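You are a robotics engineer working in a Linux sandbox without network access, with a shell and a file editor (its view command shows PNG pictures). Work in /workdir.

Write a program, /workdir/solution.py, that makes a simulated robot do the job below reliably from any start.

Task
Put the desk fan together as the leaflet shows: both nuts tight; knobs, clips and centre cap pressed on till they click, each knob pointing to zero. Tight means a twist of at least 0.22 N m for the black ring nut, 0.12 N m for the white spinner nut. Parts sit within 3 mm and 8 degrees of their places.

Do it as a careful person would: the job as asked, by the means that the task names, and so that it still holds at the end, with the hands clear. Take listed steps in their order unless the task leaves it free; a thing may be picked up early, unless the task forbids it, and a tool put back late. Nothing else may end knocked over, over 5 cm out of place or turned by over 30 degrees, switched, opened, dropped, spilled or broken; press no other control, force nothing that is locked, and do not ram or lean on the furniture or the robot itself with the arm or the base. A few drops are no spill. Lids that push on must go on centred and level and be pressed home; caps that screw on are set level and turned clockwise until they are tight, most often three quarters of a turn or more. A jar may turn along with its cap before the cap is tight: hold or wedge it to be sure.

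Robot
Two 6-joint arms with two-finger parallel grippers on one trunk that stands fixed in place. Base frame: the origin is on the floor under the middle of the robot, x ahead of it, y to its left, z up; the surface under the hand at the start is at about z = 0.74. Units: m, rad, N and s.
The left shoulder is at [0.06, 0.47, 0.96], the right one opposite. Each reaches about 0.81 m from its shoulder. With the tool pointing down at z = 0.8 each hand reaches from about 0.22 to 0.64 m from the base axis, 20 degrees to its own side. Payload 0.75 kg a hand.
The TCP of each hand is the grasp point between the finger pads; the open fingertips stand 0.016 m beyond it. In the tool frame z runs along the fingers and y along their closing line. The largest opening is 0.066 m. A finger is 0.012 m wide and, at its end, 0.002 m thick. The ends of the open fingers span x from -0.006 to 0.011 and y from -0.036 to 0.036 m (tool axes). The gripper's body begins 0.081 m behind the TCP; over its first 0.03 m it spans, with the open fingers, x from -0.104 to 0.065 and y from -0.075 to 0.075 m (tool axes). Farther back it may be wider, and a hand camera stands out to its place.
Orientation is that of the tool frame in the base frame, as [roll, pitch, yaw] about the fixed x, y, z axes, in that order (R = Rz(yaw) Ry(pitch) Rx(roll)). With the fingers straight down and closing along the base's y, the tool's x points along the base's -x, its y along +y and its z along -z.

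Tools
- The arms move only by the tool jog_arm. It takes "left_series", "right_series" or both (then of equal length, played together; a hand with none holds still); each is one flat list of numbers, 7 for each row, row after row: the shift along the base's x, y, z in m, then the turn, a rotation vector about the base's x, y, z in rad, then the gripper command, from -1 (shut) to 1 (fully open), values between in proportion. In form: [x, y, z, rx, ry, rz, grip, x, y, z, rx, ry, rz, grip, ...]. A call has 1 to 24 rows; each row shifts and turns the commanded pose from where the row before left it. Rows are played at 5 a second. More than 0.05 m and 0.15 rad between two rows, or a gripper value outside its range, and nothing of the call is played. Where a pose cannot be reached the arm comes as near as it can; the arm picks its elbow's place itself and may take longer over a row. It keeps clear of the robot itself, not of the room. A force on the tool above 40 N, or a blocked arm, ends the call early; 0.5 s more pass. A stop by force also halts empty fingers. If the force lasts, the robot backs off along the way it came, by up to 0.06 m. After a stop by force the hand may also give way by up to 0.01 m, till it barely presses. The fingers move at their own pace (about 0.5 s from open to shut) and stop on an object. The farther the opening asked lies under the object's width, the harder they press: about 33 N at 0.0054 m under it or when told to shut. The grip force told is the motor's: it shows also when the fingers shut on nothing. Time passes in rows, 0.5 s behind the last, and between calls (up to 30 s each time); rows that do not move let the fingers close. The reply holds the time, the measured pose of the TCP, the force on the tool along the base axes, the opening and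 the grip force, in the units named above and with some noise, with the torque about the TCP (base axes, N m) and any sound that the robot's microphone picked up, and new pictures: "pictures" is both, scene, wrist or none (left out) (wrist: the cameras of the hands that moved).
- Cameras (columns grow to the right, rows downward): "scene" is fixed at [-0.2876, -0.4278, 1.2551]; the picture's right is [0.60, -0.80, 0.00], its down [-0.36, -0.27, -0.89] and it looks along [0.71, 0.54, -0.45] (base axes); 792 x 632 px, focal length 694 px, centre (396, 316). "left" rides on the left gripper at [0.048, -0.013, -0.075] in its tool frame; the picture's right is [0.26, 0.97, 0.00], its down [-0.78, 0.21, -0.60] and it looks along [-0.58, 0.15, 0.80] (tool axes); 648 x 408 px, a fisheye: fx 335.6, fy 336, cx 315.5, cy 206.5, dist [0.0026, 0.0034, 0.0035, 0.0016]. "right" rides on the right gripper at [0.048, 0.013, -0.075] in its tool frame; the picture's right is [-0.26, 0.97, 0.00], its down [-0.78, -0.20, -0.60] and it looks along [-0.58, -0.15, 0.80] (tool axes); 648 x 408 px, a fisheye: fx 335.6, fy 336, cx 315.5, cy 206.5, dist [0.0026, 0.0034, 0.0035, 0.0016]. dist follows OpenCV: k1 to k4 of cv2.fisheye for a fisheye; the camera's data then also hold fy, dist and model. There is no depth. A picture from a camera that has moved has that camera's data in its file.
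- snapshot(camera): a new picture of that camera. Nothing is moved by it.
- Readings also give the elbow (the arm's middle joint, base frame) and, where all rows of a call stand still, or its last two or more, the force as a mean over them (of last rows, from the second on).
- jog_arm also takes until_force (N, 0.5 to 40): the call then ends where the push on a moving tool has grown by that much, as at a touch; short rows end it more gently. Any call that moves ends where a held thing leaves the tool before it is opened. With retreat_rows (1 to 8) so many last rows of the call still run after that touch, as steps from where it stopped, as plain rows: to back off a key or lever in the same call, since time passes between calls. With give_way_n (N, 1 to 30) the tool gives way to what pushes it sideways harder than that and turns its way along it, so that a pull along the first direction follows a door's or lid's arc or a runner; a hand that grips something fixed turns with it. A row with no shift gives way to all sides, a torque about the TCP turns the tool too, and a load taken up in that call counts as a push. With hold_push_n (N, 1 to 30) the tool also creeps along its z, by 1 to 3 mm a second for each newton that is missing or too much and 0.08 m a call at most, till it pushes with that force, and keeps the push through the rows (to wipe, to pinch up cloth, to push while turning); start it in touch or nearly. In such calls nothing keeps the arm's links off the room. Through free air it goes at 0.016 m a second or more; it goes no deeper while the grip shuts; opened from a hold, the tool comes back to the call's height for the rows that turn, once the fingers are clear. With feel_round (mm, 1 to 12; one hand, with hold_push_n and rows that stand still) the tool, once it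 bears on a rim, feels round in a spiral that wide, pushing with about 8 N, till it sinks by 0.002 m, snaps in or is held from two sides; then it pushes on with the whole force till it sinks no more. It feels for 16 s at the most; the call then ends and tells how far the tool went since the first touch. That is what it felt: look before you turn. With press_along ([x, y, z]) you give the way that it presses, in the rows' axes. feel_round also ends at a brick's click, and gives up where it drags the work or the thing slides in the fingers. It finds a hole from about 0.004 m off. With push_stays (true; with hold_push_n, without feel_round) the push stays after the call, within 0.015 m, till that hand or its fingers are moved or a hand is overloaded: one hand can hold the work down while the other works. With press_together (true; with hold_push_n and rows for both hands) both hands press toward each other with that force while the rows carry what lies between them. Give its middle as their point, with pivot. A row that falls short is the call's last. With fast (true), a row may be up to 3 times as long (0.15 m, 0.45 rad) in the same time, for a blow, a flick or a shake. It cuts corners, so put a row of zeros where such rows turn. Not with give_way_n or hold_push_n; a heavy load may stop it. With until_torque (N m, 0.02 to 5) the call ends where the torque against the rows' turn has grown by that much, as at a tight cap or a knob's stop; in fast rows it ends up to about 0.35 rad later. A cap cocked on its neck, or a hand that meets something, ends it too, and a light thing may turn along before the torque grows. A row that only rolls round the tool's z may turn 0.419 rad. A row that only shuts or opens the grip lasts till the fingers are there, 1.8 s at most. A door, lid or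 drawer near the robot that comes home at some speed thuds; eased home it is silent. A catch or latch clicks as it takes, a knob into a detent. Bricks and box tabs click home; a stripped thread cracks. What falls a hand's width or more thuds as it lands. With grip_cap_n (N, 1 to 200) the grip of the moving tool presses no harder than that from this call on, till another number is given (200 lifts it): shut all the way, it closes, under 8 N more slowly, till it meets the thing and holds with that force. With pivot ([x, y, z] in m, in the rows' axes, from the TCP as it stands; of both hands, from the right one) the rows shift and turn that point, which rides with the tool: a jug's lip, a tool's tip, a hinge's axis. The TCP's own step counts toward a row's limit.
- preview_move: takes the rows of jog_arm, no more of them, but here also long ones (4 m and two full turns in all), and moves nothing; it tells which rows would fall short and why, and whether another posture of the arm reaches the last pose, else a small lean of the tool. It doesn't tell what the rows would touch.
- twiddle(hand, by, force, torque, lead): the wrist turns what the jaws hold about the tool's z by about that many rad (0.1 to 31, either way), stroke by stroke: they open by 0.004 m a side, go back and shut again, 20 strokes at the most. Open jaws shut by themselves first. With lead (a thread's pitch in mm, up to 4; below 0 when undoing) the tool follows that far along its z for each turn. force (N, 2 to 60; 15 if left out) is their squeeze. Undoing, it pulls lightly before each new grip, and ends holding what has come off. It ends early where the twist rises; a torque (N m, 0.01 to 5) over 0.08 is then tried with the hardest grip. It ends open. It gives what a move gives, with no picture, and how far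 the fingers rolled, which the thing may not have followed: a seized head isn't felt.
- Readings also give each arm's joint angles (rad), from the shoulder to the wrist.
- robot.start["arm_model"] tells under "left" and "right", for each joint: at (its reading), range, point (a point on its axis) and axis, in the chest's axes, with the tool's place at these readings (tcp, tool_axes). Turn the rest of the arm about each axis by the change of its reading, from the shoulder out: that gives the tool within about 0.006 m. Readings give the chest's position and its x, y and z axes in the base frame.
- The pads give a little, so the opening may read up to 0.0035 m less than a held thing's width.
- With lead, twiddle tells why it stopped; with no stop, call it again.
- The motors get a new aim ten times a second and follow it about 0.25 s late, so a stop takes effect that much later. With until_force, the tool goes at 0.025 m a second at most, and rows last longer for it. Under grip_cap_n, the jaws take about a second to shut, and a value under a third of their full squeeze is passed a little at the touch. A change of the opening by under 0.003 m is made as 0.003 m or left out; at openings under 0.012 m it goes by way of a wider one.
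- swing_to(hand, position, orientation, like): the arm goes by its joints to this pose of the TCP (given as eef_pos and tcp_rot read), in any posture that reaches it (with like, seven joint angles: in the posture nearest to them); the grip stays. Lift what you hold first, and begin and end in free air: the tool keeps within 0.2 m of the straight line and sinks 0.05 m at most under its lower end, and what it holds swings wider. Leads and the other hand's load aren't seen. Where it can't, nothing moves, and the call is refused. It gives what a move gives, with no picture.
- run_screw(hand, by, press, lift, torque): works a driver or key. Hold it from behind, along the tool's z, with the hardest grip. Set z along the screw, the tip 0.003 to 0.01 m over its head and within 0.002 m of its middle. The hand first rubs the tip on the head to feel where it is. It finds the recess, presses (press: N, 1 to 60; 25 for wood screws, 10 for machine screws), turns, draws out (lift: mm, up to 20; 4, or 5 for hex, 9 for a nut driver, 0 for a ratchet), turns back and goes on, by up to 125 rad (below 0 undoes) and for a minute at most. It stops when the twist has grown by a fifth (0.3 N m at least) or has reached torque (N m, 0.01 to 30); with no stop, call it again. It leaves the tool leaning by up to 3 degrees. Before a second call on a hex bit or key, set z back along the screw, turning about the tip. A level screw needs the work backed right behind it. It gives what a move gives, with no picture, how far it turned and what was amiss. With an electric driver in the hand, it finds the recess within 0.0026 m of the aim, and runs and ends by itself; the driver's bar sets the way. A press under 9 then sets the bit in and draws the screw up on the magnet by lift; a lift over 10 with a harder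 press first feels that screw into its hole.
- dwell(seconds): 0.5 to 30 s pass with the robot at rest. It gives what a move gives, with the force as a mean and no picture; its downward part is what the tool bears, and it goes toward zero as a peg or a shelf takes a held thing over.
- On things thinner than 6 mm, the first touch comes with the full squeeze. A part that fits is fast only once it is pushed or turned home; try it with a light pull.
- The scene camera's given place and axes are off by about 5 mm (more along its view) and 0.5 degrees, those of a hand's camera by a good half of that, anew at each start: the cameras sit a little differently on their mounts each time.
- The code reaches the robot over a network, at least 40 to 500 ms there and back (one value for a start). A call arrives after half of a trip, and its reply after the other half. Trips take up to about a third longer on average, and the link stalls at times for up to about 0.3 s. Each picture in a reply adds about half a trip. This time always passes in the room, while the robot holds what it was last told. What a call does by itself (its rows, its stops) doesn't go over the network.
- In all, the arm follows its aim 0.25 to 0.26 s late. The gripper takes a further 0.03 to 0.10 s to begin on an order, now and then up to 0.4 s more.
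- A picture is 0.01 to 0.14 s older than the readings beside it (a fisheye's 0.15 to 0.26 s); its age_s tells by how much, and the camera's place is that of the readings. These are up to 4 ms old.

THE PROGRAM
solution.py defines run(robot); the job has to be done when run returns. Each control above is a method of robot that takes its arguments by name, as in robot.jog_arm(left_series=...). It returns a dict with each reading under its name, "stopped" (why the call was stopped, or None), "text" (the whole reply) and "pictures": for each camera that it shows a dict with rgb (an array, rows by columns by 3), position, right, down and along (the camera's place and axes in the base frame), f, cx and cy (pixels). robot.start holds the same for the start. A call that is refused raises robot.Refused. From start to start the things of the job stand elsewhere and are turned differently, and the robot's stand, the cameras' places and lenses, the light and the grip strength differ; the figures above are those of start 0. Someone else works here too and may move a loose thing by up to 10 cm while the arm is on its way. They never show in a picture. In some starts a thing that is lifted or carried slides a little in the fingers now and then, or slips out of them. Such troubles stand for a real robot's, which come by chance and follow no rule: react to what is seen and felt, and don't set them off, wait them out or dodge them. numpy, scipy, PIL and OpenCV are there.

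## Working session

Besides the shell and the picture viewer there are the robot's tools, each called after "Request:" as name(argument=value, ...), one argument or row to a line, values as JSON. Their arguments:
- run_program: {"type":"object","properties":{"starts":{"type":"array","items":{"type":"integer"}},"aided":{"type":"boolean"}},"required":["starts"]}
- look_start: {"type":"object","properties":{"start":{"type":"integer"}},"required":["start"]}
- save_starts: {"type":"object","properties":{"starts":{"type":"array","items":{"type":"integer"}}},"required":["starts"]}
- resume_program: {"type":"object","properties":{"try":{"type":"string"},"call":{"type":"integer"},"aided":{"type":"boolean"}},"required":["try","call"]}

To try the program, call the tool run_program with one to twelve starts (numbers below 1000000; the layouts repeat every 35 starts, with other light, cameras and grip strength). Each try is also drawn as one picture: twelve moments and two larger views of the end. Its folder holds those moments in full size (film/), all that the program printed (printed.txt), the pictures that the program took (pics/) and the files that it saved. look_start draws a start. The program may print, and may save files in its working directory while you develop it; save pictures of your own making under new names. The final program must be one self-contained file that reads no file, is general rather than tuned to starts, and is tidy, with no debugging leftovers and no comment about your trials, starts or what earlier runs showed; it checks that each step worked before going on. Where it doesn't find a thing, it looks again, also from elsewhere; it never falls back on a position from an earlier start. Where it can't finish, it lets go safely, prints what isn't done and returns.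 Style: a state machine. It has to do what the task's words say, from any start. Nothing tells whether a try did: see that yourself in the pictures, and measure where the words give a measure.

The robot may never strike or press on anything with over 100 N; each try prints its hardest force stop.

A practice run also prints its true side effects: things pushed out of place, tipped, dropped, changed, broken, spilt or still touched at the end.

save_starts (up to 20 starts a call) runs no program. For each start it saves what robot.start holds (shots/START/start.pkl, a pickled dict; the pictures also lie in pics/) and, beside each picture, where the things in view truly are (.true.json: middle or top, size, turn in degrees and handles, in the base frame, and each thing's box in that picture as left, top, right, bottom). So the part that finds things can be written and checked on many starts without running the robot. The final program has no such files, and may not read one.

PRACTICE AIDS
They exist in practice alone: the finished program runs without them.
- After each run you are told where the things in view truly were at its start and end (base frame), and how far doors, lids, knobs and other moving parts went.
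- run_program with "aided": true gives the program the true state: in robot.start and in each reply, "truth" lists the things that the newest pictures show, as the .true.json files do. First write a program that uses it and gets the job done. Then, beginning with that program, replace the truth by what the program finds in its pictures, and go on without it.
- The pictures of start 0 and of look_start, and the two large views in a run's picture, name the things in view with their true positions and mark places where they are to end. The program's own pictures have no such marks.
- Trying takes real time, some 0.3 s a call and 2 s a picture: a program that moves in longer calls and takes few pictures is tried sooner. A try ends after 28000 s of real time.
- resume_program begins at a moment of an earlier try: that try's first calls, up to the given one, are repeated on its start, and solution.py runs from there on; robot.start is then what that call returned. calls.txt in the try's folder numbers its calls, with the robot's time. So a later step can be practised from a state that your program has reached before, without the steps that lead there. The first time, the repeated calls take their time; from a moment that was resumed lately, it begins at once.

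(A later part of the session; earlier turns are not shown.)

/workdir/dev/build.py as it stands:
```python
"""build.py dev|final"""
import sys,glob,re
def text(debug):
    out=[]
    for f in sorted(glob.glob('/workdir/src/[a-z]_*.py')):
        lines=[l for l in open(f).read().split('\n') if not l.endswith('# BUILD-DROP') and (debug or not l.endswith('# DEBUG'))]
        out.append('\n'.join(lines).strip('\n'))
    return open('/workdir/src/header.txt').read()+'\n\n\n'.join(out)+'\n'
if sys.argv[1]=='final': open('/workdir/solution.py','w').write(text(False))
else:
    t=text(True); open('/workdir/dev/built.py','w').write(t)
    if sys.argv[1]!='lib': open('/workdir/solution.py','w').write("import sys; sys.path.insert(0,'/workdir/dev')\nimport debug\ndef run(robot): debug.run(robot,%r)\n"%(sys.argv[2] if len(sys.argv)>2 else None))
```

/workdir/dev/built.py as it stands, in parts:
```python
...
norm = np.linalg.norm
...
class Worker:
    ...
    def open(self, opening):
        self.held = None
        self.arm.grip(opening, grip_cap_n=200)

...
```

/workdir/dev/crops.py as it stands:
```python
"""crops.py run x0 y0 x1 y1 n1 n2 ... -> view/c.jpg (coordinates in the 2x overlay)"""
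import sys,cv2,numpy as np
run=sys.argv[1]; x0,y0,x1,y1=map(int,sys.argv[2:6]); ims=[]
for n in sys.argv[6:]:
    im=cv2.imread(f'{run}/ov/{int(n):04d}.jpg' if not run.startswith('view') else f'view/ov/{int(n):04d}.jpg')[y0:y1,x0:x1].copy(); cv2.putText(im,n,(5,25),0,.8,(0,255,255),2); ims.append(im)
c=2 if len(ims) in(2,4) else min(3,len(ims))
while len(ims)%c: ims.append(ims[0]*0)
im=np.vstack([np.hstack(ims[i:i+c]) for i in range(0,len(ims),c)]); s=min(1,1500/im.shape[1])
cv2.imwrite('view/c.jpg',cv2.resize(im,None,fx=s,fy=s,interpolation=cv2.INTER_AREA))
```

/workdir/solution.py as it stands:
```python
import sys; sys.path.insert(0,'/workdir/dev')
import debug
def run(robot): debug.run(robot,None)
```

```bash
cd /workdir; awk '/PLAN clip.*MOUNT/{f=1} f' runs/057_start129/log.txt | head -75 | cut -c1-220
```

```text
   PLAN clip right at [ 377.  -150.7] lean 10 cost 0.8 MOUNT [ 59.6 -59.6]
[631] == approach t=1454 cpu=119
[632]   loose sup 0.96/62 d [-0.7 -0.  -0.9  0.1 -0.2 -0. ] at [ 376.3 -150.7  747.1] yaw 0 tilt 0 TRUE [ 298. -162.  754.] yaw -155.0 tilt 0
[633]   loose sup 0.97/62 d [-0.5 -0.5  2.5 -0.1  0.1 -0. ] at [ 375.7 -151.3  749.6] yaw -0 tilt 0 TRUE [ 376. -150.  754.] yaw -73.0 tilt 0
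[633] == take t=1464 cpu=120
[638]   shut [ 4.2  0.  21. ] F=[ 0.5  1.5 -1. ] gap=11.9 
[639]   held sup 0.95/29 d [ 0.2 -0.2 -1.  -0.4 -0.1 -0. ]  
[639] == offer t=1474 cpu=120
[640]   held sup 0.82/28 d [ 0.1  0.2 -0.3 -0.  -0.1 -0. ]  
[640]   fan sup 0.71/101 d [ 1.2  1.9  0.2 -0.   0.1  0. ] part-seat [-1.9 -1.8 20.3  0.1 -0.2 -0. ] TRUE-seat [-1.8 -1.1 19.7] yaw 0 tilt 0
[640] == insert t=1479 cpu=120
[642]   held sup 0.79/29 d [ 0.1  0.4 -0.5  0.3  0.2 -0. ]  
[642]   fan sup 0.76/94 d [ 0.7  0.7 -0.1  0.3 -0.2  0.1] part-seat [-0.   0.5 14.8 -0.1  0.5 -0.1] TRUE-seat [ 1.2  0.9 14.7] yaw 0 tilt 1
[642]   aimed [-0.   0.5  7.  -1.6  8.6 -1. ] F=[-4.5 -7.1 -0.3] gap=11.9 TRUE-seat [ 1.2  0.9 14.7] yaw 0 tilt 1
[643]   probed 4.3 F=[ 0.8  1.4 10.1] gap=11.9 TRUE-seat [1.2 1.9 5.7] yaw 0 tilt 11
[644]   fan sup 0.67/73 d [-0.1 -0.9  0.1 -0.1  0.2 -0.4] part-seat [ 0.9  2.4  5.6  0.7 -0.   0.4] TRUE-seat [1.2 1.9 5.7] yaw 0 tilt 11
[645]   held sup 0.73/29 d [-0.4 -1.1  1.  -0.4 -0.  -0. ]  
[645]   fan sup 0.73/101 d [ 0.1  0.9  0.6  0.2 -0.1  0.2] part-seat [ 0.9  1.6 16.7  0.3 -0.   0.1] TRUE-seat [ 1.2  2.9 16.7] yaw 0 tilt 11
[647]   held sup 0.82/29 d [-0.5 -0.5  1.  -0.4 -0.1 -0. ]  
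[647]   fan sup 0.72/101 d [-0.2  0.  -0.6 -0.1 -0.   0.2] part-seat [ 0.1  0.1 18.8 -0.4  0.  -0. ] TRUE-seat [ 1.2  1.9 16.7] yaw 0 tilt 12
[649]   aimed [ 0.2  0.4  4.6  0.7 -1.9  0.5] F=[-2.  -3.4 -2.4] gap=11.9 TRUE-seat [ 1.2  1.9 10.7] yaw 0 tilt 11
[650]   probed 5.4 F=[-1.7 -1.8  9.9] gap=11.9 TRUE-seat [2.2 2.9 5.7] yaw 0 tilt 19
[651]   fan sup 0.70/77 d [-0.2  0.  -0.1  0.   0.1 -0.1] part-seat [ 0.9  1.9  7.2  0.5 -0.4  0.1] TRUE-seat [2.2 2.9 5.7] yaw 0 tilt 19
[652]   held sup 0.69/30 d [-0.  -0.3  0.2 -0.2 -0.1 -0. ]  
[652]   fan sup 0.72/106 d [-0.3  0.   0.6  0.1  0.2 -0. ] part-seat [ 1.7  2.5 16.7  0.3 -0.8  0.1] TRUE-seat [ 2.2  3.9 15.7] yaw 0 tilt 22
[654]   held sup 0.71/30 d [ 0.  -0.3  0.2 -0.3 -0.2 -0. ]  
[654]   fan sup 0.77/97 d [ 0.4  0.8 -0.4  0.1 -0.2  0.2] part-seat [ 0.8 -0.4 17.9 -0.7 -0.5 -0.3] TRUE-seat [ 2.2  0.9 15.7] yaw 0 tilt 23
[656]   aimed [-0.1 -0.3  3.8 -1.7  2.1  4.3] F=[-1.1 -3.5 -2.2] gap=11.9 TRUE-seat [1.2 1.9 9.7] yaw 0 tilt 23
[657]   probed 4.5 F=[-1.  -1.8 13.2] gap=11.9 TRUE-seat [0.2 2.9 4.7] yaw 0 tilt 22
[658]   fan sup 0.71/67 d [-0.1 -0.6 -0.1 -0.   0.1 -0.3] part-seat [ 0.9  1.2  6.3  0.3 -0.1  0.4] TRUE-seat [0.2 2.9 4.7] yaw 0 tilt 22
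[659]   held sup 0.78/30 d [-0.2  0.   0.2 -0.3 -0.2 -0. ]  
[659]   fan sup 0.74/102 d [ 0.2  0.4  0.6  0.1 -0.   0.2] part-seat [ 0.3  0.8 17.7  0.1 -0.5  0.3] TRUE-seat [ 0.2  1.9 15.7] yaw 0 tilt 22
[662]   held sup 0.63/29 d [-0.1 -0.   0.1 -0.1  0.   0. ]  
[662]   fan sup 0.73/90 d [ 0.2  1.3 -0.2  0.3 -0.2  0.2] part-seat [-0.3 -0.7 15.6 -0.3  0.4 -0.2] TRUE-seat [ 0.2  0.9 12.7] yaw 0 tilt 22
[662]   aimed [-0.2 -0.6  7.8 -4.8  6.3 -3.2] F=[-0.1  0.3  0.4] gap=11.9 TRUE-seat [ 0.2  0.9 12.7] yaw 0 tilt 22
[663]   probed 5.0 F=[-0.4 -2.2 11.2] gap=11.9 TRUE-seat [1.2 2.9 4.7] yaw 0 tilt 22
[664]   fan sup 0.69/68 d [ 0.1 -0.8 -0.   0.   0.2 -0.7] part-seat [0.4 1.  6.7 0.1 0.  0.4] TRUE-seat [1.2 2.9 4.7] yaw 0 tilt 22
[665]   held sup 0.80/30 d [ 0.1 -0.2  0.1 -0.2 -0.2 -0. ]  
[665]   fan sup 0.76/105 d [-0.6 -0.7  0.4 -0.2 -0.   0.2] part-seat [ 1.4  2.4 16.8  0.3 -0.3  0.3] TRUE-seat [ 1.2  3.9 14.7] yaw 0 tilt 22
[668]   held sup 0.65/30 d [-0.1 -0.   0.2 -0.1  0.   0. ]  
[668]   fan sup 0.75/95 d [ 0.1  0.9 -0.6  0.   0.1  0.3] part-seat [-1.1 -1.  17.8 -0.6  0.3 -0. ] TRUE-seat [-0.8  0.9 15.7] yaw 0 tilt 23
[669]   aimed [ 0.8  1.3  5.6 -3.5  4.   0.3] F=[-0.7 -0.8  3.5] gap=11.9 TRUE-seat [ 1.2  2.9 10.7] yaw 0 tilt 22
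[670]   probed 5.9 F=[-0.5  0.9 10.6] gap=11.9 TRUE-seat [2.2 3.9 5.7] yaw 0 tilt 32
[671]   fan sup 0.71/84 d [-0.7 -0.6  0.9 -0.   0.2 -0.3] part-seat [ 2.8  4.2  6.7  0.5 -0.2  0.3] TRUE-seat [2.2 3.9 5.7] yaw 0 tilt 32
[672]   held sup 0.61/28 d [-0.  -0.4 -0.  -0.2 -0.1 -0. ]  
[672]   fan sup 0.76/108 d [-0.1  0.2 -0.9 -0.2  0.1  0.2] part-seat [ 3.7  4.2 19.1  0.8 -0.5  0.4] TRUE-seat [ 4.2  4.9 17.7] yaw 0 tilt 32
[674]   held sup 0.60/28 d [ 0.1  0.1  0.5 -0.   0.1  0. ]  
[674]   fan sup 0.75/92 d [-0.7 -1.2  0.4 -0.1  0.3 -0.2] part-seat [ 0.9  1.1 14.5  0.1 -0.5  0.3] TRUE-seat [ 0.2  0.9 13.7] yaw 0 tilt 33
[680]   aimed [ 0.4  0.8  7.6 -1.  -5.   0.3] F=[ 0.2 -0.8 -0.6] gap=11.6 TRUE-seat [ 0.2  0.9 13.7] yaw 0 tilt 33
[681]   probed 3.8 F=[ 1.2  1.5 11.3] gap=11.6 TRUE-seat [1.2 2.9 4.7] yaw 0 tilt 33
[682]   fan sup 0.68/74 d [-0.3  0.3  0.2 -0.   0.1  0. ] part-seat [ 1.7  2.7  5.3  0.5 -0.5  0. ] TRUE-seat [1.2 2.9 4.7] yaw 0 tilt 33
[683]   held sup 0.69/29 d [-0.6 -0.7  0.1 -0.2 -0.1 -0. ]  
[683]   fan sup 0.73/100 d [ 0.2 -0.7 -0.6 -0.3 -0.   0. ] part-seat [ 1.1  2.3 17.3  0.8 -0.7  0.1] TRUE-seat [ 1.2  2.9 15.7] yaw 0 tilt 33
[685]   held sup 0.57/28 d [ 0.1  0.   0.3 -0.2 -0.1  0. ]  
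[685]   fan sup 0.74/99 d [-0.1 -0.7 -0.5 -0.2  0.  -0.1] part-seat [ 0.5  1.1 18.   0.4 -0.6  0.3] TRUE-seat [ 1.2  1.9 16.7] yaw 0 tilt 33
[687]   aimed [ 1.  -0.   5.9  4.   1.8  2. ] F=[ 0.3 -0.2 -0.7] gap=11.6 TRUE-seat [ 1.2  0.9 11.7] yaw 0 tilt 34
[688]   probed 4.2 F=[-0.2 -0.8 10.6] gap=11.6 TRUE-seat [1.2 2.9 4.7] yaw 0 tilt 34
[689]   fan sup 0.70/69 d [-0.1  0.1  0.2 -0.   0.   0. ] part-seat [ 1.1  1.9  5.8  0.7 -0.1  0.1] TRUE-seat [1.2 2.9 4.7] yaw 0 tilt 34
[690]   held sup 0.62/29 d [-0.2 -0.2  0.  -0.2 -0.2  0. ]  
[690]   fan sup 0.75/104 d [-0.1 -0.3 -0.1 -0.   0.  -0.1] part-seat [ 2.8  2.9 17.5  0.7 -0.4  0.4] TRUE-seat [ 3.2  3.9 15.7] yaw 0 tilt 33
[693]   held sup 0.59/28 d [ 0.2  0.1  0.  -0.  -0.   0. ]  
[693]   fan sup 0.75/93 d [-0.  -0.   0.2 -0.1 -0.   0.1] part-seat [ 0.5 -0.3 16.9 -0.1  0.4 -0.3] TRUE-seat [ 1.2  0.9 15.7] yaw 0 tilt 35
[695]   aimed [-0.7  0.5  5.4  0.7  5.7 -2.3] F=[ 0.1  1.6 -1.9] gap=11.6 TRUE-seat [ 0.2  1.9 11.7] yaw 0 tilt 34
[696]   probed 3.7 F=[1.8 1.9 9.7] gap=11.6 TRUE-seat [1.2 2.9 4.7] yaw 0 tilt 34
[697]   fan sup 0.69/68 d [ 0.1  0.4 -0.2  0.  -0.1  0.1] part-seat [ 1.1  1.8  5.7  0.7 -0.  -0.3] TRUE-seat [1.2 2.9 4.7] yaw 0 tilt 34
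[698]   held sup 0.59/28 d [-0.   0.  -0.2 -0.1 -0.1  0. ]  
[698]   fan sup 0.75/94 d [ 0.2  0.2  1.   0.2  0.  -0.1] part-seat [ 1.   1.  15.6  0.1 -0.3 -0.3] TRUE-seat [ 1.2  1.9 15.7] yaw 0 tilt 34
[699]   held sup 0.56/29 d [-0.   0.2  0.  -0.1 -0.1  0. ]  
[699]   fan sup 0.74/98 d [ 0.1 -0.   0.8  0.3 -0.2 -0. ] part-seat [ 1.4  1.8 15.4 -0.2 -0.1 -0.3] TRUE-seat [ 1.2  1.9 15.7] yaw 0 tilt 34
[703]   aimed [ -0.3   0.3   7.8 -13.4   0.    1.3] F=[ 0.   0.  -0.2] gap=11.6 TRUE-seat [ 0.2  0.9 15.7] yaw 0 tilt 34
[704]   probed 3.3 F=[2.4 4.3 4.5] gap=11.6 TRUE-seat [1.2 2.9 4.7] yaw 0 tilt 33
[705]   fan sup 0.73/71 d [-0.2  0.4 -0.6  0.   0.1  0.1] part-seat [ 1.4  2.2  5.6  0.1 -0.8 -0.2] TRUE-seat [1.2 2.9 4.7] yaw 0 tilt 33
[706]   held sup 0.57/28 d [ 0.1 -0.1 -0.1  0.   0.   0. ]  
[706]   fan sup 0.76/93 d [-0.4  0.5 -0.4  0.   0.1  0.1] part-seat [ 1.3  1.3 14.7 -0.1 -1.  -0.3] TRUE-seat [ 1.2  1.9 13.7] yaw 0 tilt 33
Setback in step 'insert': the clip does not go on
```

```bash
cd /workdir; cat dev/t_bias.py; python dev/t_bias.py clip 057 | cut -c1-200
```

```text
"""est - true of the held part against its seat at the look before each first probe; inward, sideways, up"""
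import sys,re,glob,numpy as np
np.set_printoptions(precision=1,suppress=True,linewidth=200)
rows=[]
for f in sorted(sum((glob.glob(f'/workdir/runs/{r}_*/log.txt') for r in sys.argv[2:]),[])):
    L=open(f).read().split('\n'); on=False
    for i,l in enumerate(L):
        if 'PLAN' in l:
            on=sys.argv[1] in l and 'MOUNT' in l
            if on: lean=float(l.split('lean')[1].split()[0]); seat=np.array(l.split('MOUNT [')[1].strip(' ]').split(),float); arm=' left ' in l
        if 'stand [' in l and 'things' in l: yaw=np.radians(float(l.split(']')[1].split()[0]))
        if on and 'part-seat' in l and 'TRUE-seat' in l: last=l
        if on and ' probed ' in l:
            on=False
            e=np.array(last.split('part-seat [')[1].split(']')[0].split(),float)[:3]-np.array(last.split('TRUE-seat [')[1].split(']')[0].split(),float)
            c,s=np.cos(yaw),np.sin(yaw); inw=-np.array([c*seat[0]-s*seat[1],s*seat[0]+c*seat[1]])/max(np.linalg.norm(seat),1e-9)
            rows.append((lean,arm,e[:2]@inw,e[1]*inw[0]-e[0]*inw[1],e[2],float(l.split('probed')[1].split()[0])>3.5))
A=np.array(rows)
for arm in (0,1):
  for lo,hi in ((-40,5),(5,15),(15,35),(35,60)):
    B=A[(A[:,0]>lo)&(A[:,0]<hi)&(A[:,1]==arm)]
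    if len(B): print('left' if arm else 'right',lo,hi,len(B),'mean',B[:,2:5].mean(0),'sd',B[:,2:5].std(0),'miss',B[:,5].mean().round(2))
print(np.corrcoef(A[:,2:5].T))
right -40 5 9 mean [-0.4 -0.2  0.6] sd [0.7 0.6 0.5] miss 0.22
right 5 15 13 mean [ 0.1  0.2 -0.5] sd [0.9 0.8 1.1] miss 0.23
right 15 35 4 mean [0.4 0.4 0.2] sd [0.3 0.8 0.4] miss 0.25
left -40 5 1 mean [-0.   0.4  2.3] sd [0. 0. 0.] miss 0.0
left 5 15 3 mean [-0.4 -0.9  0.5] sd [0.6 0.5 0.2] miss 0.0
left 15 35 8 mean [ 0.3 -0.   0.1] sd [0.7 0.6 0.4] miss 0.0
left 35 60 8 mean [ 0.2 -0.4  0.3] sd [0.5 0.8 0.3] miss 0.25
[[ 1.   0.2 -0.5]
 [ 0.2  1.  -0.3]
 [-0.5 -0.3  1. ]]
```

```bash
cd /workdir; for s in 131 139 142 138; do echo == $s; awk '/PLAN/{f=0} /PLAN clip right.*MOUNT \[ 59.6 -59.6/{f=1; print} f&&/(shut|aimed|probed)/' runs/057_start$s/log.txt | head -9 | cut -c1-170; done
```

```text
== 131
   PLAN clip right at [ 304.  -218.4] lean -0 cost 0.8 MOUNT [ 59.6 -59.6]
[553]   shut [ 2.1  0.5 21.1] F=[-0.4 -0.4 -0.2] gap=11.7 
[558]   aimed [ 0.  -0.   6.   3.3 -5.1  0.8] F=[-0.6 -0.3 -0.6] gap=11.7 TRUE-seat [-0.6  0.1 12.7] yaw 0 tilt 1
[559]   probed 6.5 F=[ 0.   1.6 11.6] gap=11.7 TRUE-seat [0.4 3.1 7.7] yaw 0 tilt 9
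[563]   aimed [-0.1 -0.5  7.7  0.8  0.9  3. ] F=[-0.4  0.3  2.5] gap=11.7 TRUE-seat [ 0.4  1.1 12.7] yaw 0 tilt 11
[564]   probed 5.3 F=[ 1.   2.9 11.6] gap=11.7 TRUE-seat [0.4 2.1 5.7] yaw 0 tilt 23
[569]   aimed [ 0.3 -0.4  8.6  1.7 -4.2 -1.1] F=[-2.  -2.7 -1.6] gap=11.7 TRUE-seat [ 1.4  1.1 12.7] yaw 0 tilt 23
[570]   probed 5.9 F=[-0.1  2.2 12. ] gap=11.7 TRUE-seat [1.4 3.1 4.7] yaw 0 tilt 34
[575]   aimed [-0.3 -0.5  6.9 -2.5  3.9 -1.5] F=[ 2.9  3.7 -1.8] gap=11.7 TRUE-seat [ 0.4  1.1 10.7] yaw 0 tilt 36
== 139
   PLAN clip right at [ 329.9 -251.4] lean -0 cost 0.8 MOUNT [ 59.6 -59.6]
[656]   shut [ 3.1  0.5 21.4] F=[-0.6  0.   0.4] gap=12.0 
[661]   aimed [ 0.3 -0.2  7.7  1.6  3.  -0.8] F=[-1.1 -2.1 -2.9] gap=11.9 TRUE-seat [ 1.4  0.4 14.7] yaw 0 tilt 1
[662]   probed 4.7 F=[ 1.3  2.4 12.1] gap=11.9 TRUE-seat [1.4 1.4 5.7] yaw 0 tilt 14
[667]   aimed [-0.  -0.1  5.  -1.4  0.9  1.8] F=[ 5.2  8.8 -0.6] gap=11.9 TRUE-seat [1.4 0.4 9.7] yaw 0 tilt 13
[668]   probed 4.7 F=[-1.5 -0.9 14.7] gap=11.8 TRUE-seat [1.4 0.4 3.7] yaw 0 tilt 13
[675]   aimed [ 0.5 -0.   4.6 -7.1 -2.8 -3.4] F=[2.2 3.5 0.4] gap=11.8 TRUE-seat [2.4 0.4 8.7] yaw 0 tilt 13
[676]   probed 5.2 F=[-1.2 -1.4 13.4] gap=11.8 TRUE-seat [2.4 1.4 4.7] yaw 0 tilt 22
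[681]   aimed [-0.2 -0.6  7.6  0.4 -7.1 -3.7] F=[-1.8 -2.  -1.1] gap=11.8 TRUE-seat [ 2.4  1.4 10.7] yaw 0 tilt 22
== 142
   PLAN clip right at [ 458.3 -294.2] lean 10 cost 0.8 MOUNT [ 59.6 -59.6]
[635]   shut [ 3.4 -0.4 21.2] F=[ 4.   1.6 -0.2] gap=11.8 
[641]   aimed [-0.1  0.   4.4 -0.4  2.5  2. ] F=[-0.2  0.   0.7] gap=11.8 TRUE-seat [ 0.1 -0.  10.7] yaw 0 tilt 1
[642]   probed 5.0 F=[-0.5 -0.8 12.4] gap=11.8 TRUE-seat [1.1 2.  6.7] yaw 0 tilt 14
[648]   aimed [ 0.3  0.2  5.9 -3.1 -4.8  1.4] F=[0.8 3.2 0.5] gap=11.8 TRUE-seat [ 1.1  1.  12.7] yaw 0 tilt 15
[649]   probed 2.9 F=[ 0.3 -0.3 13.7] gap=11.8 TRUE-seat [1.1 1.  3.7] yaw 0 tilt 15
[654]   aimed [-0.1 -0.1  5.4 -2.   0.4  1.9] F=[ 1.7  2.9 -0.7] gap=11.8 TRUE-seat [ 1.1  1.  10.7] yaw 0 tilt 15
[655]   probed 4.7 F=[-2.3 -5.  16.3] gap=11.8 TRUE-seat [1.1 1.  3.7] yaw 0 tilt 15
[659]   aimed [-0.1 -1.   8.1  2.1 -2.9  2.2] F=[ 3.4  6.  -1.7] gap=11.8 TRUE-seat [ 2.1  1.  11.7] yaw 0 tilt 14
== 138
   PLAN clip right at [ 528.5 -184.8] lean 10 cost 0.8 MOUNT [ 59.6 -59.6]
[637]   shut [ 4.6  0.  20.4] F=[-1.3 -1.8 -1.5] gap=0.0 
   PLAN clip right at [ 418.3 -178.2] lean 10 cost 0.8 MOUNT [ 59.6 -59.6]
[650]   shut [ 2.9 -0.1 20.5] F=[-3.6 -1.8 -1.3] gap=0.0 
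   PLAN clip right at [ 525.4 -184.2] lean 10 cost 0.8 MOUNT [ 59.6 -59.6]
[658]   shut [ 4.1  0.4 20.3] F=[-2.2 -2.2 -1.8] gap=9.9 
   PLAN clip right at [ 644.5 -167.1] lean 30 cost 1.4 MOUNT [ 59.6 -59.6]
[876]   shut [ 5.8  0.6 18.7] F=[6.7 3.  0.7] gap=10.2 
[883]   aimed [-0.2 -0.2  6.8 -7.7 -4.3 -4.3] F=[ 1.4  1.6 -0.1] gap=10.2 TRUE-seat [ 0.2 -0.6 14.7] yaw 0 tilt 1
```

```bash
cd /workdir; python dev/build.py lib >/dev/null; cat > dev/t_drift.py <<'EOF'
"""radial / tangential drift of the read tool in the descents of the first probes and of take"""
import sys,re,glob,pickle,numpy as np
np.set_printoptions(precision=1,suppress=True,linewidth=200)
def load(run):
    R={}
    with open(run+'/rec.pkl','rb') as f:
        while True:
            try: e=pickle.load(f); R[e[0]]=e
            except Exception: break
    return R
rows=[];takes=[]
for f in sorted(sum((glob.glob(f'/workdir/runs/{r}_*/log.txt') for r in sys.argv[2:]),[])):
    R=load(f[:-8]); on=False
    def pos(n,arm):
        while 'left_eef_pos' not in R[n][3]: n-=1
        return np.array(R[n][3][arm+'_eef_pos'])*1e3
    def drift(n,arm):
        a,b=pos(n-1,arm),pos(n,arm); sh=np.array([60,470 if arm=='left' else -470]); u=a[:2]-sh; r=np.linalg.norm(u); u/=r
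        d=b-a; return r,d[:2]@u,d[1]*u[0]-d[0]*u[1],d[2]
    for l in open(f):
        if 'PLAN' in l:
            on=sys.argv[1] in l and 'MOUNT' in l; arm='left' if ' left ' in l else 'right'; lean=float(l.split('lean')[1].split()[0])
            seat=l.split('MOUNT')[-1].strip()
        if ' shut ' in l:
            n=int(l[1:l.index(']')])
            for k in range(n-1,n-6,-1):
                d=drift(k,arm)
                if -18<d[3]<-7: takes.append((*d,lean)); break
        if on and ' probed ' in l:
            on=False; n=int(l[1:l.index(']')]); rows.append((*drift(n,arm),lean,float(l.split('probed')[1].split()[0]),arm=='left'))
A=np.array(rows); T=np.array(takes)
print('takes'); 
for lo in range(250,700,50):
    B=T[(T[:,0]>=lo)&(T[:,0]<lo+50)]
    if len(B): print(lo,len(B),B[:,1:4].mean(0),B[:,1:4].std(0))
print('probes')
for miss in (0,1):
  for lo in range(400,700,50):
    B=A[(A[:,0]>=lo)&(A[:,0]<lo+50)&((A[:,5]>3.2)==miss)]
    if len(B): print('miss' if miss else 'ok',lo,len(B),B[:,1:4].mean(0),B[:,1:4].std(0))
EOF
python dev/t_drift.py clip 057 048 047 046
```

```text
takes
250 26 [ -0.   -0.1 -12. ] [1.1 0.8 1.1]
300 41 [  0.4  -0.1 -11.7] [0.9 0.7 1.1]
350 72 [  0.2   0.1 -12. ] [0.9 0.8 1.3]
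400 128 [  0.2   0.1 -12. ] [1.  0.7 1.2]
450 118 [  0.2   0.2 -12.1] [1.  0.8 1.5]
500 107 [  0.3   0.2 -11.9] [1.9 2.2 2. ]
550 56 [ -0.4  -0.5 -12.4] [2.5 5.1 2.4]
600 35 [  0.1   0.2 -12.5] [0.8 0.8 2.4]
650 39 [  0.3   0.3 -12.4] [1.3 1.1 2.1]
probes
ok 400 1 [  0.1  -0.2 -12.5] [0. 0. 0.]
ok 450 48 [  0.5  -0.1 -12.1] [0.7 0.4 1.2]
ok 500 31 [  0.1   0.1 -11.7] [0.5 0.6 2.5]
ok 550 14 [ -0.    0.1 -11.4] [0.6 0.6 2.4]
miss 450 10 [ 1.8  0.2 -6.6] [0.8 0.4 2.2]
miss 500 15 [ 0.7 -0.  -7.5] [1.1 0.4 1.6]
miss 550 2 [ 0.8  0.2 -7. ] [0.  0.2 0.7]
miss 600 1 [ 1.9 -0.1 -8.5] [0. 0. 0.]
```

```bash
cd /workdir; head -150 runs/057_start128/log.txt | cut -c1-200 | grep -v "== \(take\|offer\|insert\|press\|inspect\|choose\)" | head -110
```

```text
[0] == begin t=0 cpu=0
[1] == survey t=3 cpu=0
[23]   gauge [16, 11] [-0.6  0.3  0.8  1.5 -0.9 -0.6] [-0.1  0.3 -0.1 -1.  -0.9 -0.5] F=[ 1.7 -2.2  2.6] gap=66.1 
   stand [559.4  34.9] -106 things whi(566,236) tea(530,-150) pro(355,400) rin(567,394) cen(310,-250) spe(370,-116) tim(282,263) spi(492,447) spa(373,110) cli(538,-255) cli(476,-350) cli(423,-263) cli
   PLAN spacer left at [373.2 110.9] lean -0 cost 0.0 FERRY [400. 184.]
[23] == approach t=85 cpu=49
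[24]   loose sup 0.89/144 d [ 2.2 -4.  -1.1 -0.4 -0.3  0. ] at [375.4 106.9 746.6] yaw 0 tilt 0 TRUE [369. 111. 752.] yaw 152.0 tilt 0
[25]   loose sup 0.87/143 d [-1.8  1.1  0.9 -0.2 -0.5 -0. ] at [373.6 108.  747.5] yaw -0 tilt 1 TRUE [369. 111. 752.] yaw 152.0 tilt 0
[38]   shut [ 3.5 -0.6 20.6] F=[-1.3 -0.4 11.4] gap=0.0 
Setback in step 'take': the fingers have missed the spacer
[38] == recover t=148 cpu=50
   PLAN spacer left at [373.5 108. ] lean -0 cost 0.0 FERRY [400. 184.]
[41] == approach t=154 cpu=50
[42]   loose sup 0.00/0 d [12.  29.3  4.   2.3 -0.2  0.7] at [385.6 137.2 751.5] yaw 1 tilt 2 TRUE [346. 145. 752.] yaw 115.0 tilt 0
Setback in step 'approach': the spacer is not where it was
[42] == recover t=159 cpu=50
[45] == survey t=164 cpu=50
[66]   gauge [35, 25] [-0.7  0.5  1.   1.5 -1.2 -0.6] [ 0.1  0.1  0.  -1.2 -0.8 -0.2] F=[ 1.7 -0.4  3.5] gap=66.1 
   stand [558.7  34. ] -106 things whi(566,235) tea(528,-152) pro(356,397) rin(567,391) cen(310,-256) spe(369,-118) tim(281,261) spi(492,444) spa(353,142) cli(429,-94) cli(537,-253) cli(423,-264) cli(
   PLAN stand left at [558.7  34. ] lean 30 cost 0.6 SHOVE [355.  15.] -106
[77] == approach t=347 cpu=105
[78]   loose sup 0.69/442 d [ 1.6 -0.8 -0.5  0.  -0.2  0.2] at [560.2  33.2 747.5] yaw -106 tilt 0 TRUE [533.  43. 820.] yaw -106.0 tilt 0
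[79]   loose sup 0.56/110 d [-0.6  1.4  1.1 -0.   0.4 -0.2] at [559.6  34.6 748.7] yaw -106 tilt 0 TRUE [533.  43. 820.] yaw -106.0 tilt 0
[94]   shut [44.7 -0.8 80.9] F=[ 2.  -2.6  3.7] gap=52.6 
[94] == shove t=389 cpu=108
[110]   loose sup 0.70/137 d [ 1.3 -2.1  2.2  0.   0.1 -0.9] at [342.    5.3 750.2] yaw -109 tilt 0 TRUE [317.  13. 820.] yaw -108.0 tilt 0
   PLAN stand right at [342.    5.3] lean -0 cost 0.0 SHOVE [342.    5.3] -95
[111] == approach t=454 cpu=109
[112]   loose sup 0.73/408 d [ 1.6 -1.1 -0.  -0.  -0.3  0.2] at [343.6   4.2 748. ] yaw -109 tilt 0 TRUE [317.  13. 820.] yaw -108.0 tilt 0
[113]   loose sup 0.65/420 d [ 0.4  1.  -0.1  0.1  0.1  0. ] at [344.1   5.2 747.9] yaw -109 tilt 0 TRUE [317.  13. 820.] yaw -108.0 tilt 0
[118]   shut [ 2.7 -1.  88.3] F=[1.3 0.2 0.1] gap=53.5 
[118] == shove t=475 cpu=111
[126]   loose sup 0.64/419 d [ 0.3 -1.1  0.1  0.  -0.2 -1.6] at [342.2   5.5 748.1] yaw -96 tilt 0 TRUE [315.   9. 820.] yaw -96.0 tilt 0
[126] == survey t=490 cpu=112
[156]   gauge [55, 44] [-0.6  0.2  1.4  1.5 -1.4 -0.7] [ 0.2  0.2 -0.  -1.2 -0.8 -0.2] F=[-5.  10.4 -2.1] gap=65.8 
   stand [340.7   5. ] -96 things whi(565,235) tea(528,-150) pro(355,402) rin(566,394) cen(309,-252) spe(370,-117) tim(282,262) spi(496,449) spa(352,146) cli(423,-266) cli(426,-91) cli(537,-253) cli(4
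   PLAN speed knob right at [ 370.1 -117.6] lean 20 cost 0.7 MOUNT [-32. -66.]
[157] == approach t=652 cpu=173
[158]   loose sup 0.90/106 d [ 0.5 -1.7 -0.3 -0.2  0.2  0.9] at [ 370.6 -119.3  747.6] yaw -85 tilt 0 TRUE [ 364. -118.  756.] yaw -84.0 tilt 0
[159]   loose sup 0.84/106 d [-1.2 -0.2  0.7 -0.2  0.1  0.6] at [ 369.4 -119.5  748.3] yaw -85 tilt 0 TRUE [ 364. -118.  756.] yaw -84.0 tilt 0
[167]   shut [ 5.9 -0.5 19.9] F=[-1.1 -1.3  0.2] gap=24.9 
[168]   held sup 0.83/79 d [-0.1 -0.1  0.9 -0.6 -1.1 -0.1]  
[169]   held sup 0.79/79 d [ 0.1 -0.1 -0.1 -0.  -0.3  0.7]  
[169]   fan sup 0.65/282 d [ 1.  -0.5 -0.8 -0.2  0.1 -0.1] part-seat [-4.   1.6 19.1  0.1 -0.1  1.4] TRUE-seat [-5.6  1.6 18.5] yaw 1 tilt 1
[172]   held sup 0.78/80 d [-0.   0.1  0.1  0.1 -0.6  0.4]  
[172]   fan sup 0.65/278 d [-0.1  0.2  0.5 -0.  -0.2  0. ] part-seat [-0.2 -1.3 14.1 -0.1 -0.2  0.3] TRUE-seat [-1.6 -1.4 13.5] yaw -1 tilt 2
[174]   aimed [ 0.2  0.3  4.6  7.9 -5.7 -2. ] F=[ 1.8  7.9 -0.6] gap=24.9 TRUE-seat [-0.6  0.6 13.5] yaw -1 tilt 2
[175]   probed 0.3 F=[ 0.4 -2.6  2.7] gap=24.9 TRUE-seat [-0.6 -1.4  2.5] yaw -1 tilt 1
[176]   held sup 0.77/78 d [ 0.1  0.1  0.1 -0.1 -0.3 -0.9]  
[176]   fan sup 0.64/252 d [-0.1 -0.2 -0.   0.   0.2  0.3] part-seat [ 1.  -0.6  3.2  0.3 -0.9 -1.3] TRUE-seat [-0.6 -1.4  2.5] yaw -1 tilt 1
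[177]   seated 0.3 F=[ 0.1 -0.7  2.6] gap=24.9 TRUE-seat [-0.6  0.6  1.5] yaw -1 tilt 1
[178]   bear 4 F=[-0.4 -0.7  7.7] gap=24.9 
[179]   bear 8 F=[-2.3 -4.2 12.9] gap=24.9 
[180] !! heard: snap
[180]   bear 12 F=[ 1.7  3.1 17.2] gap=24.9 
[183]   fan sup 0.64/317 d [-0.3  0.1 -0.5 -0.1 -0.  -0.1]  
[183]   on fan sup 0.81/81 d [ 0.4 -0.4 -0.2 -0.5  0.8 -1.4]  TRUE-seat [-0.6  0.6 -0.5] yaw -1 tilt 0
   PLAN timer knob left at [282.2 262.1] lean 20 cost 1.6 MOUNT [ 32. -66.]
[185] == approach t=721 cpu=176
[186]   loose sup 0.90/106 d [-12.8  -6.    0.3  -0.4   0.6  -0.6] at [269.4 256.2 747.5] yaw 32 tilt 1 TRUE [276. 262. 756.] yaw 32.0 tilt 0
   PLAN timer knob left at [269.5 256.2] lean 20 cost 1.8 MOUNT [ 32. -66.]
[186] == approach t=727 cpu=176
[187]   loose sup 0.87/106 d [-0.4  0.7 -0.2  0.1  0.1  0.4] at [269.  256.8 747.3] yaw 33 tilt 1 TRUE [276. 262. 756.] yaw 32.0 tilt 0
[188]   loose sup 0.36/106 d [ 0.   5.4  1.8  0.8 -0.7 37. ] at [269.1 262.2 749.1] yaw 70 tilt 0 TRUE [276. 262. 756.] yaw 32.0 tilt 0
Setback in step 'approach': the timer knob is not where it was
[188] == recover t=735 cpu=178
[191] == survey t=741 cpu=178
[221]   gauge [76, 62] [-0.6  0.1  1.5  1.5 -1.5 -0.6] [ 0.2  0.2 -0.1 -1.2 -0.8 -0.2] F=[ 0.1 -1.2  3.3] gap=65.8 
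   stand [340.7   5.2] -96 things whi(564,236) tea(528,-150) pro(353,403) rin(570,393) cen(309,-255) tim(282,263) spi(489,451) spa(353,146) cli(423,-266) cli(427,-91) cli(538,-253) cli(477,-348) 13
   PLAN timer knob left at [282.  263.1] lean 20 cost 2.2 MOUNT [ 32. -66.]
[221] == approach t=887 cpu=279
[222]   loose sup 0.89/106 d [-12.9  -6.6  -0.1  -0.6  -0.1   0.1] at [269.1 256.6 747.3] yaw 32 tilt 1 TRUE [276. 262. 756.] yaw 32.0 tilt 0
   PLAN timer knob left at [269.1 256.6] lean 20 cost 2.1 MOUNT [ 32. -66.]
[222] == approach t=923 cpu=280
[223]   loose sup 0.87/106 d [-0.3  0.2 -0.2  0.3  0.6  0.4] at [268.8 256.7 747. ] yaw 33 tilt 1 TRUE [276. 262. 756.] yaw 32.0 tilt 0
[224]   loose sup 0.35/106 d [-1.4  6.1 -0.9  0.1 -0.4 39.9] at [267.4 262.8 746.2] yaw 73 tilt 0 TRUE [276. 262. 756.] yaw 32.0 tilt 0
Setback in step 'approach': the timer knob is not where it was
[224] == recover t=931 cpu=281
[227] == survey t=937 cpu=281
[257]   gauge [99, 82] [-0.6  0.   1.5  1.5 -1.5 -0.6] [ 0.3  0.2 -0.1 -1.2 -0.8 -0.1] F=[ 1.4 -3.9  3.8] gap=65.8 
   stand [340.2   5.2] -96 things whi(564,236) tea(528,-149) pro(348,410) rin(563,406) cen(309,-255) spi(489,444) spa(351,143) cli(536,-255) cli(423,-265) cli(426,-91) cli(475,-349) 12
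Setback in step 'choose': there is no way to get the timer knob to its place
[266] == recover t=1147 cpu=420
[269] == survey t=1179 cpu=420
[300]   gauge [119, 101] [-0.6 -0.   1.6  1.5 -1.6 -0.6] [ 0.3  0.2 -0.2 -1.2 -0.8 -0.1] F=[ 0.9 -2.1  3.7] gap=65.8 
   stand [340.3   5.3] -96 things whi(564,236) tea(528,-149) pro(354,401) rin(566,394) cen(311,-252) spi(493,448) spa(350,143) cli(422,-264) cli(426,-91) cli(536,-255) cli(475,-349) 12
Setback in step 'choose': there is no way to get the timer knob to its place
[309] == recover t=1390 cpu=584
[312] == survey t=1422 cpu=584
[343]   gauge [140, 119] [-0.5 -0.   1.6  1.5 -1.6 -0.6] [ 0.3  0.2 -0.2 -1.2 -0.7 -0.1] F=[ 1.2 -1.5  3.3] gap=65.8 
   stand [340.3   5.4] -96 things whi(564,236) tea(527,-149) pro(349,411) rin(564,406) cen(310,-255) spi(488,449) spa(350,143) cli(423,-265) cli(426,-91) cli(539,-253) cli(475,-349) 12
Setback in step 'choose': there is no way to get the timer knob to its place
[352] == recover t=1633 cpu=853
[355] == survey t=1668 cpu=853
[386]   gauge [164, 139] [-0.5 -0.   1.6  1.5 -1.6 -0.6] [ 0.3  0.3 -0.2 -1.2 -0.7 -0.1] F=[ 0.5 -0.4  2.8] gap=65.8 
   stand [340.3   5.4] -96 things whi(564,236) tea(528,-149) pro(347,411) rin(561,408) cen(309,-255) spi(492,445) spa(350,143) cli(422,-263) cli(425,-91) cli(536,-255) cli(475,-349) 12
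Setback in step 'choose': there is no way to get the timer knob to its place
[395] == recover t=1880 cpu=1111
[398] == survey t=1911 cpu=1111
[429]   gauge [184, 158] [-0.5 -0.1  1.7  1.5 -1.6 -0.6] [ 0.3  0.3 -0.3 -1.2 -0.7 -0.1] F=[ 0.1 -1.9  2.6] gap=65.8 
   stand [340.3   5.6] -96 things whi(564,236) tea(528,-149) pro(349,411) rin(565,395) cen(310,-253) spi(488,449) spa(350,144) cli(422,-263) cli(426,-90) cli(537,-253) cli(475,-349) 12
Setback in step 'choose': there is no way to get the timer knob to its place
[438] == recover t=2122 cpu=1331
[441] == survey t=2157 cpu=1331
[472]   gauge [205, 176] [-0.5 -0.1  1.6  1.5 -1.6 -0.6] [ 0.3  0.3 -0.3 -1.2 -0.7 -0.1] F=[ 1.5 -2.6  3.5] gap=65.8 
   stand [340.2   5.6] -96 things whi(564,236) tea(528,-149) pro(349,411) rin(564,407) cen(309,-254) spi(489,452) spa(350,143) cli(422,-263) cli(426,-90) cli(539,-253) cli(477,-348) 12
Setback in step 'choose': there is no way to get the timer knob to its place
[481] == recover t=2369 cpu=1789
[484] == survey t=2404 cpu=1789
[515]   gauge [229, 196] [-0.5 -0.1  1.6  1.5 -1.6 -0.6] [ 0.3  0.3 -0.3 -1.2 -0.7 -0.1] F=[ 0.7 -2.1  3.1] gap=65.8 
```

```bash
cd /workdir; python dev/crops.py runs/057_start128 0 0 1296 816 25 186 187 188
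```

```text
(no output)
```

View /workdir/view/c.jpg

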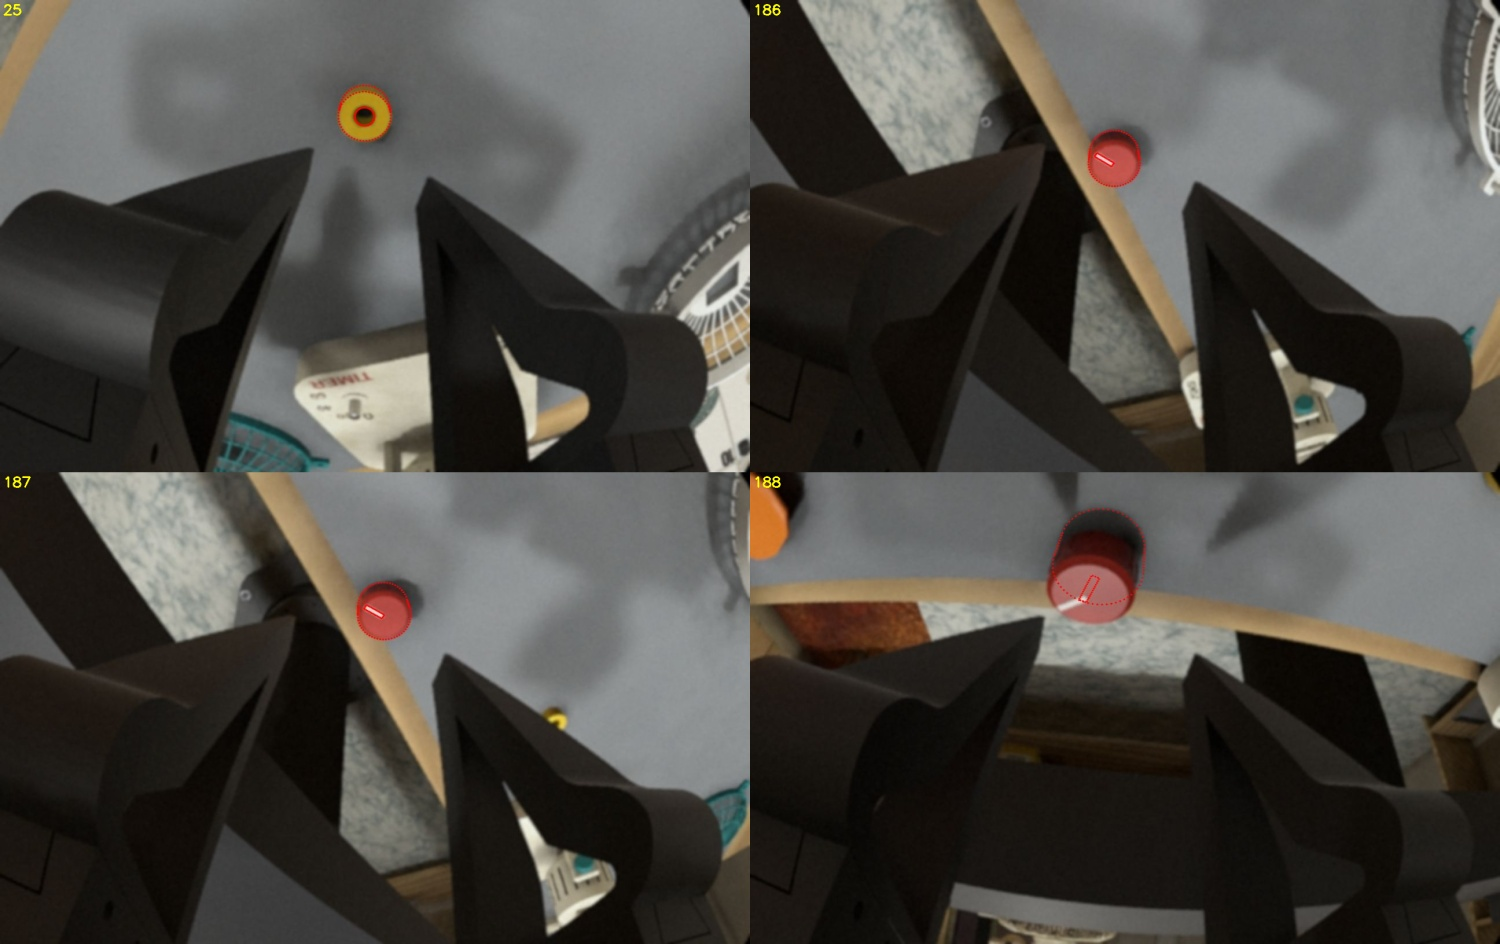

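```bash
cd /workdir; sed -n '/^class Gauge/,$p' src/g_finding.py; sed -n '/^def examine/,/^def find_things/p' src/g_finding.py
```

```text
class Gauge:
    """Finds each arm's joint offsets from how large parts that stand on the board show in its pictures."""

    def __init__(self, arms):
        self.arms, self.sightings = arms, []
        self.places = np.zeros((0, 3))

    def misses(self, x, sightings):
        errors, places = dict(zip(self.arms, x[:18].reshape(2, 9))), x[18:].reshape(-1, 3)
        rows = [(errors[arm] - USUAL_ERRORS) / np.repeat([0.04, 2 * MM, 4 * MM], [6, 2, 1]) for arm in self.arms]
        rows.append((places - self.places).ravel())
        for arm, joints, number, where, weight in sightings:
            camera = arm.tool_at(joints, errors[arm]) @ arm.mount
            miss = weight @ difference(inverse(camera) @ level_at(*places[number]), where)
            rows.append(miss / (1 + miss @ miss / 40) ** 0.25)
        return np.concatenate(rows)

    def add(self, marks, views, doubt):
        """Take these pictures of the marks into account.  The marks may lie off by the doubt."""
        first = len(self.places)
        self.places = np.r_[self.places, [[*mark.pose[:2, 3], yaw_of(mark.pose)] for mark in marks]]
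        for reach in (doubt, 8 * MM):
            twist, sightings = reach / 0.5, list(self.sightings)
            for number, mark in enumerate(marks, first):
                for view in best_views(views, mark.kind, mark.pose[:2, 3]):
                    guesses = [mark.pose @ pose(rotation=rot_z(yaw)) for yaw in (0, -twist, twist)]
                    fit = sight(view, mark.kind.body, guesses, reach / 2, twist, reach)
                    if fit.support > 0.55 and fit.count > 150:
                        weight = np.linalg.cholesky(np.linalg.inv(fit.covariance + spread_of(0.3 * MM, 0.002))).T
                        sightings.append((view.arm, view.joints, number, fit.where, weight))
            x = np.r_[self.arms[0].errors, self.arms[1].errors, self.places.ravel()]
            x = least_squares(self.misses, x, x_scale=0.01, args=(sightings,), max_nfev=15).x
            self.arms[0].errors, self.arms[1].errors = x[:18].reshape(2, 9)
            self.places = x[18:].reshape(-1, 3)
            for mark, place in zip(marks, self.places[first:]):
                mark.pose = level_at(*place)
            for view in views:
                view.arm.locate(view)
        self.sightings = sightings

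    @property
    def sure(self):
        return all(sum(sighting[0] is arm for sighting in self.sightings) >= 3 for arm in self.arms)
def examine(views, kind, place, board, reach, blockers=()):
    """How well these pictures agree on such a part near the place, and the best fit of it."""
    options = []
    for guesses, tilt, odds in ways_to_lie(kind, place, board):
        fits = [pin_down(view, kind, guesses, (reach, reach, 1 * MM), (tilt, tilt, 10 * DEG), reach, blockers) for view in views]
        best = max(fits, key=lambda fit: fit.support)
        apart = np.mean([min(norm(Thing(kind, fit.pose).middle - Thing(kind, best.pose).middle), 8 * MM) for fit in fits])
        options.append((np.mean([fit.support for fit in fits]) * odds - apart / (25 * MM), best))
    return max(options, key=lambda option: option[0])


def colour_fits(views, thing, board):
    """Whether a small part, taken against the board's grey, has the colour of its kind."""
    middle = UP * thing.kind.height / 2
    points = apply(thing.pose, middle + 0.7 * (thing.kind.skin - middle))
    logs = [np.log(view.colours(view.project(apply(inverse(view.pose), points))) + 12) - board.tones[view.arm] for view in views]
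    red, green, blue = np.median(logs, (0, 1))
    return norm((np.array([green, red - green, blue - green]) - COLOURS[thing.kind]) / (0.4, 0.17, 0.3)) < 2


def best_views(views, kind, place, others=()):
    """The pictures that show most of such a part at the place, the nearest and fullest first.  The stand
    may hide it, and a white part cannot be told from the white guard before it."""
    def share(view):
        seen = view.sees(view.project(apply(inverse(view.pose), points)))
        for other in others:
            if other.kind is STAND or other.kind is WHITE_GUARD and kind in (SPINNER_NUT, CAP):
                back = inverse(other.pose)
                seen &= ~(STAND.body if other.kind is STAND else BOWL).hides(apply(back, points), apply(back, view.pose[:3, 3]), 0)
        return seen.mean()

    points = kind.skin[::7] + [*place, BOARD_Z]
    shares = {view: share(view) for view in views}
    return sorted((view for view in views if shares[view] > (0.95 if kind.small else 0.5)),
                  key=lambda view: norm(view.pose[:3, 3] - points.mean(0)) / shares[view])


def find_things(views, kinds, board, known=()):
```

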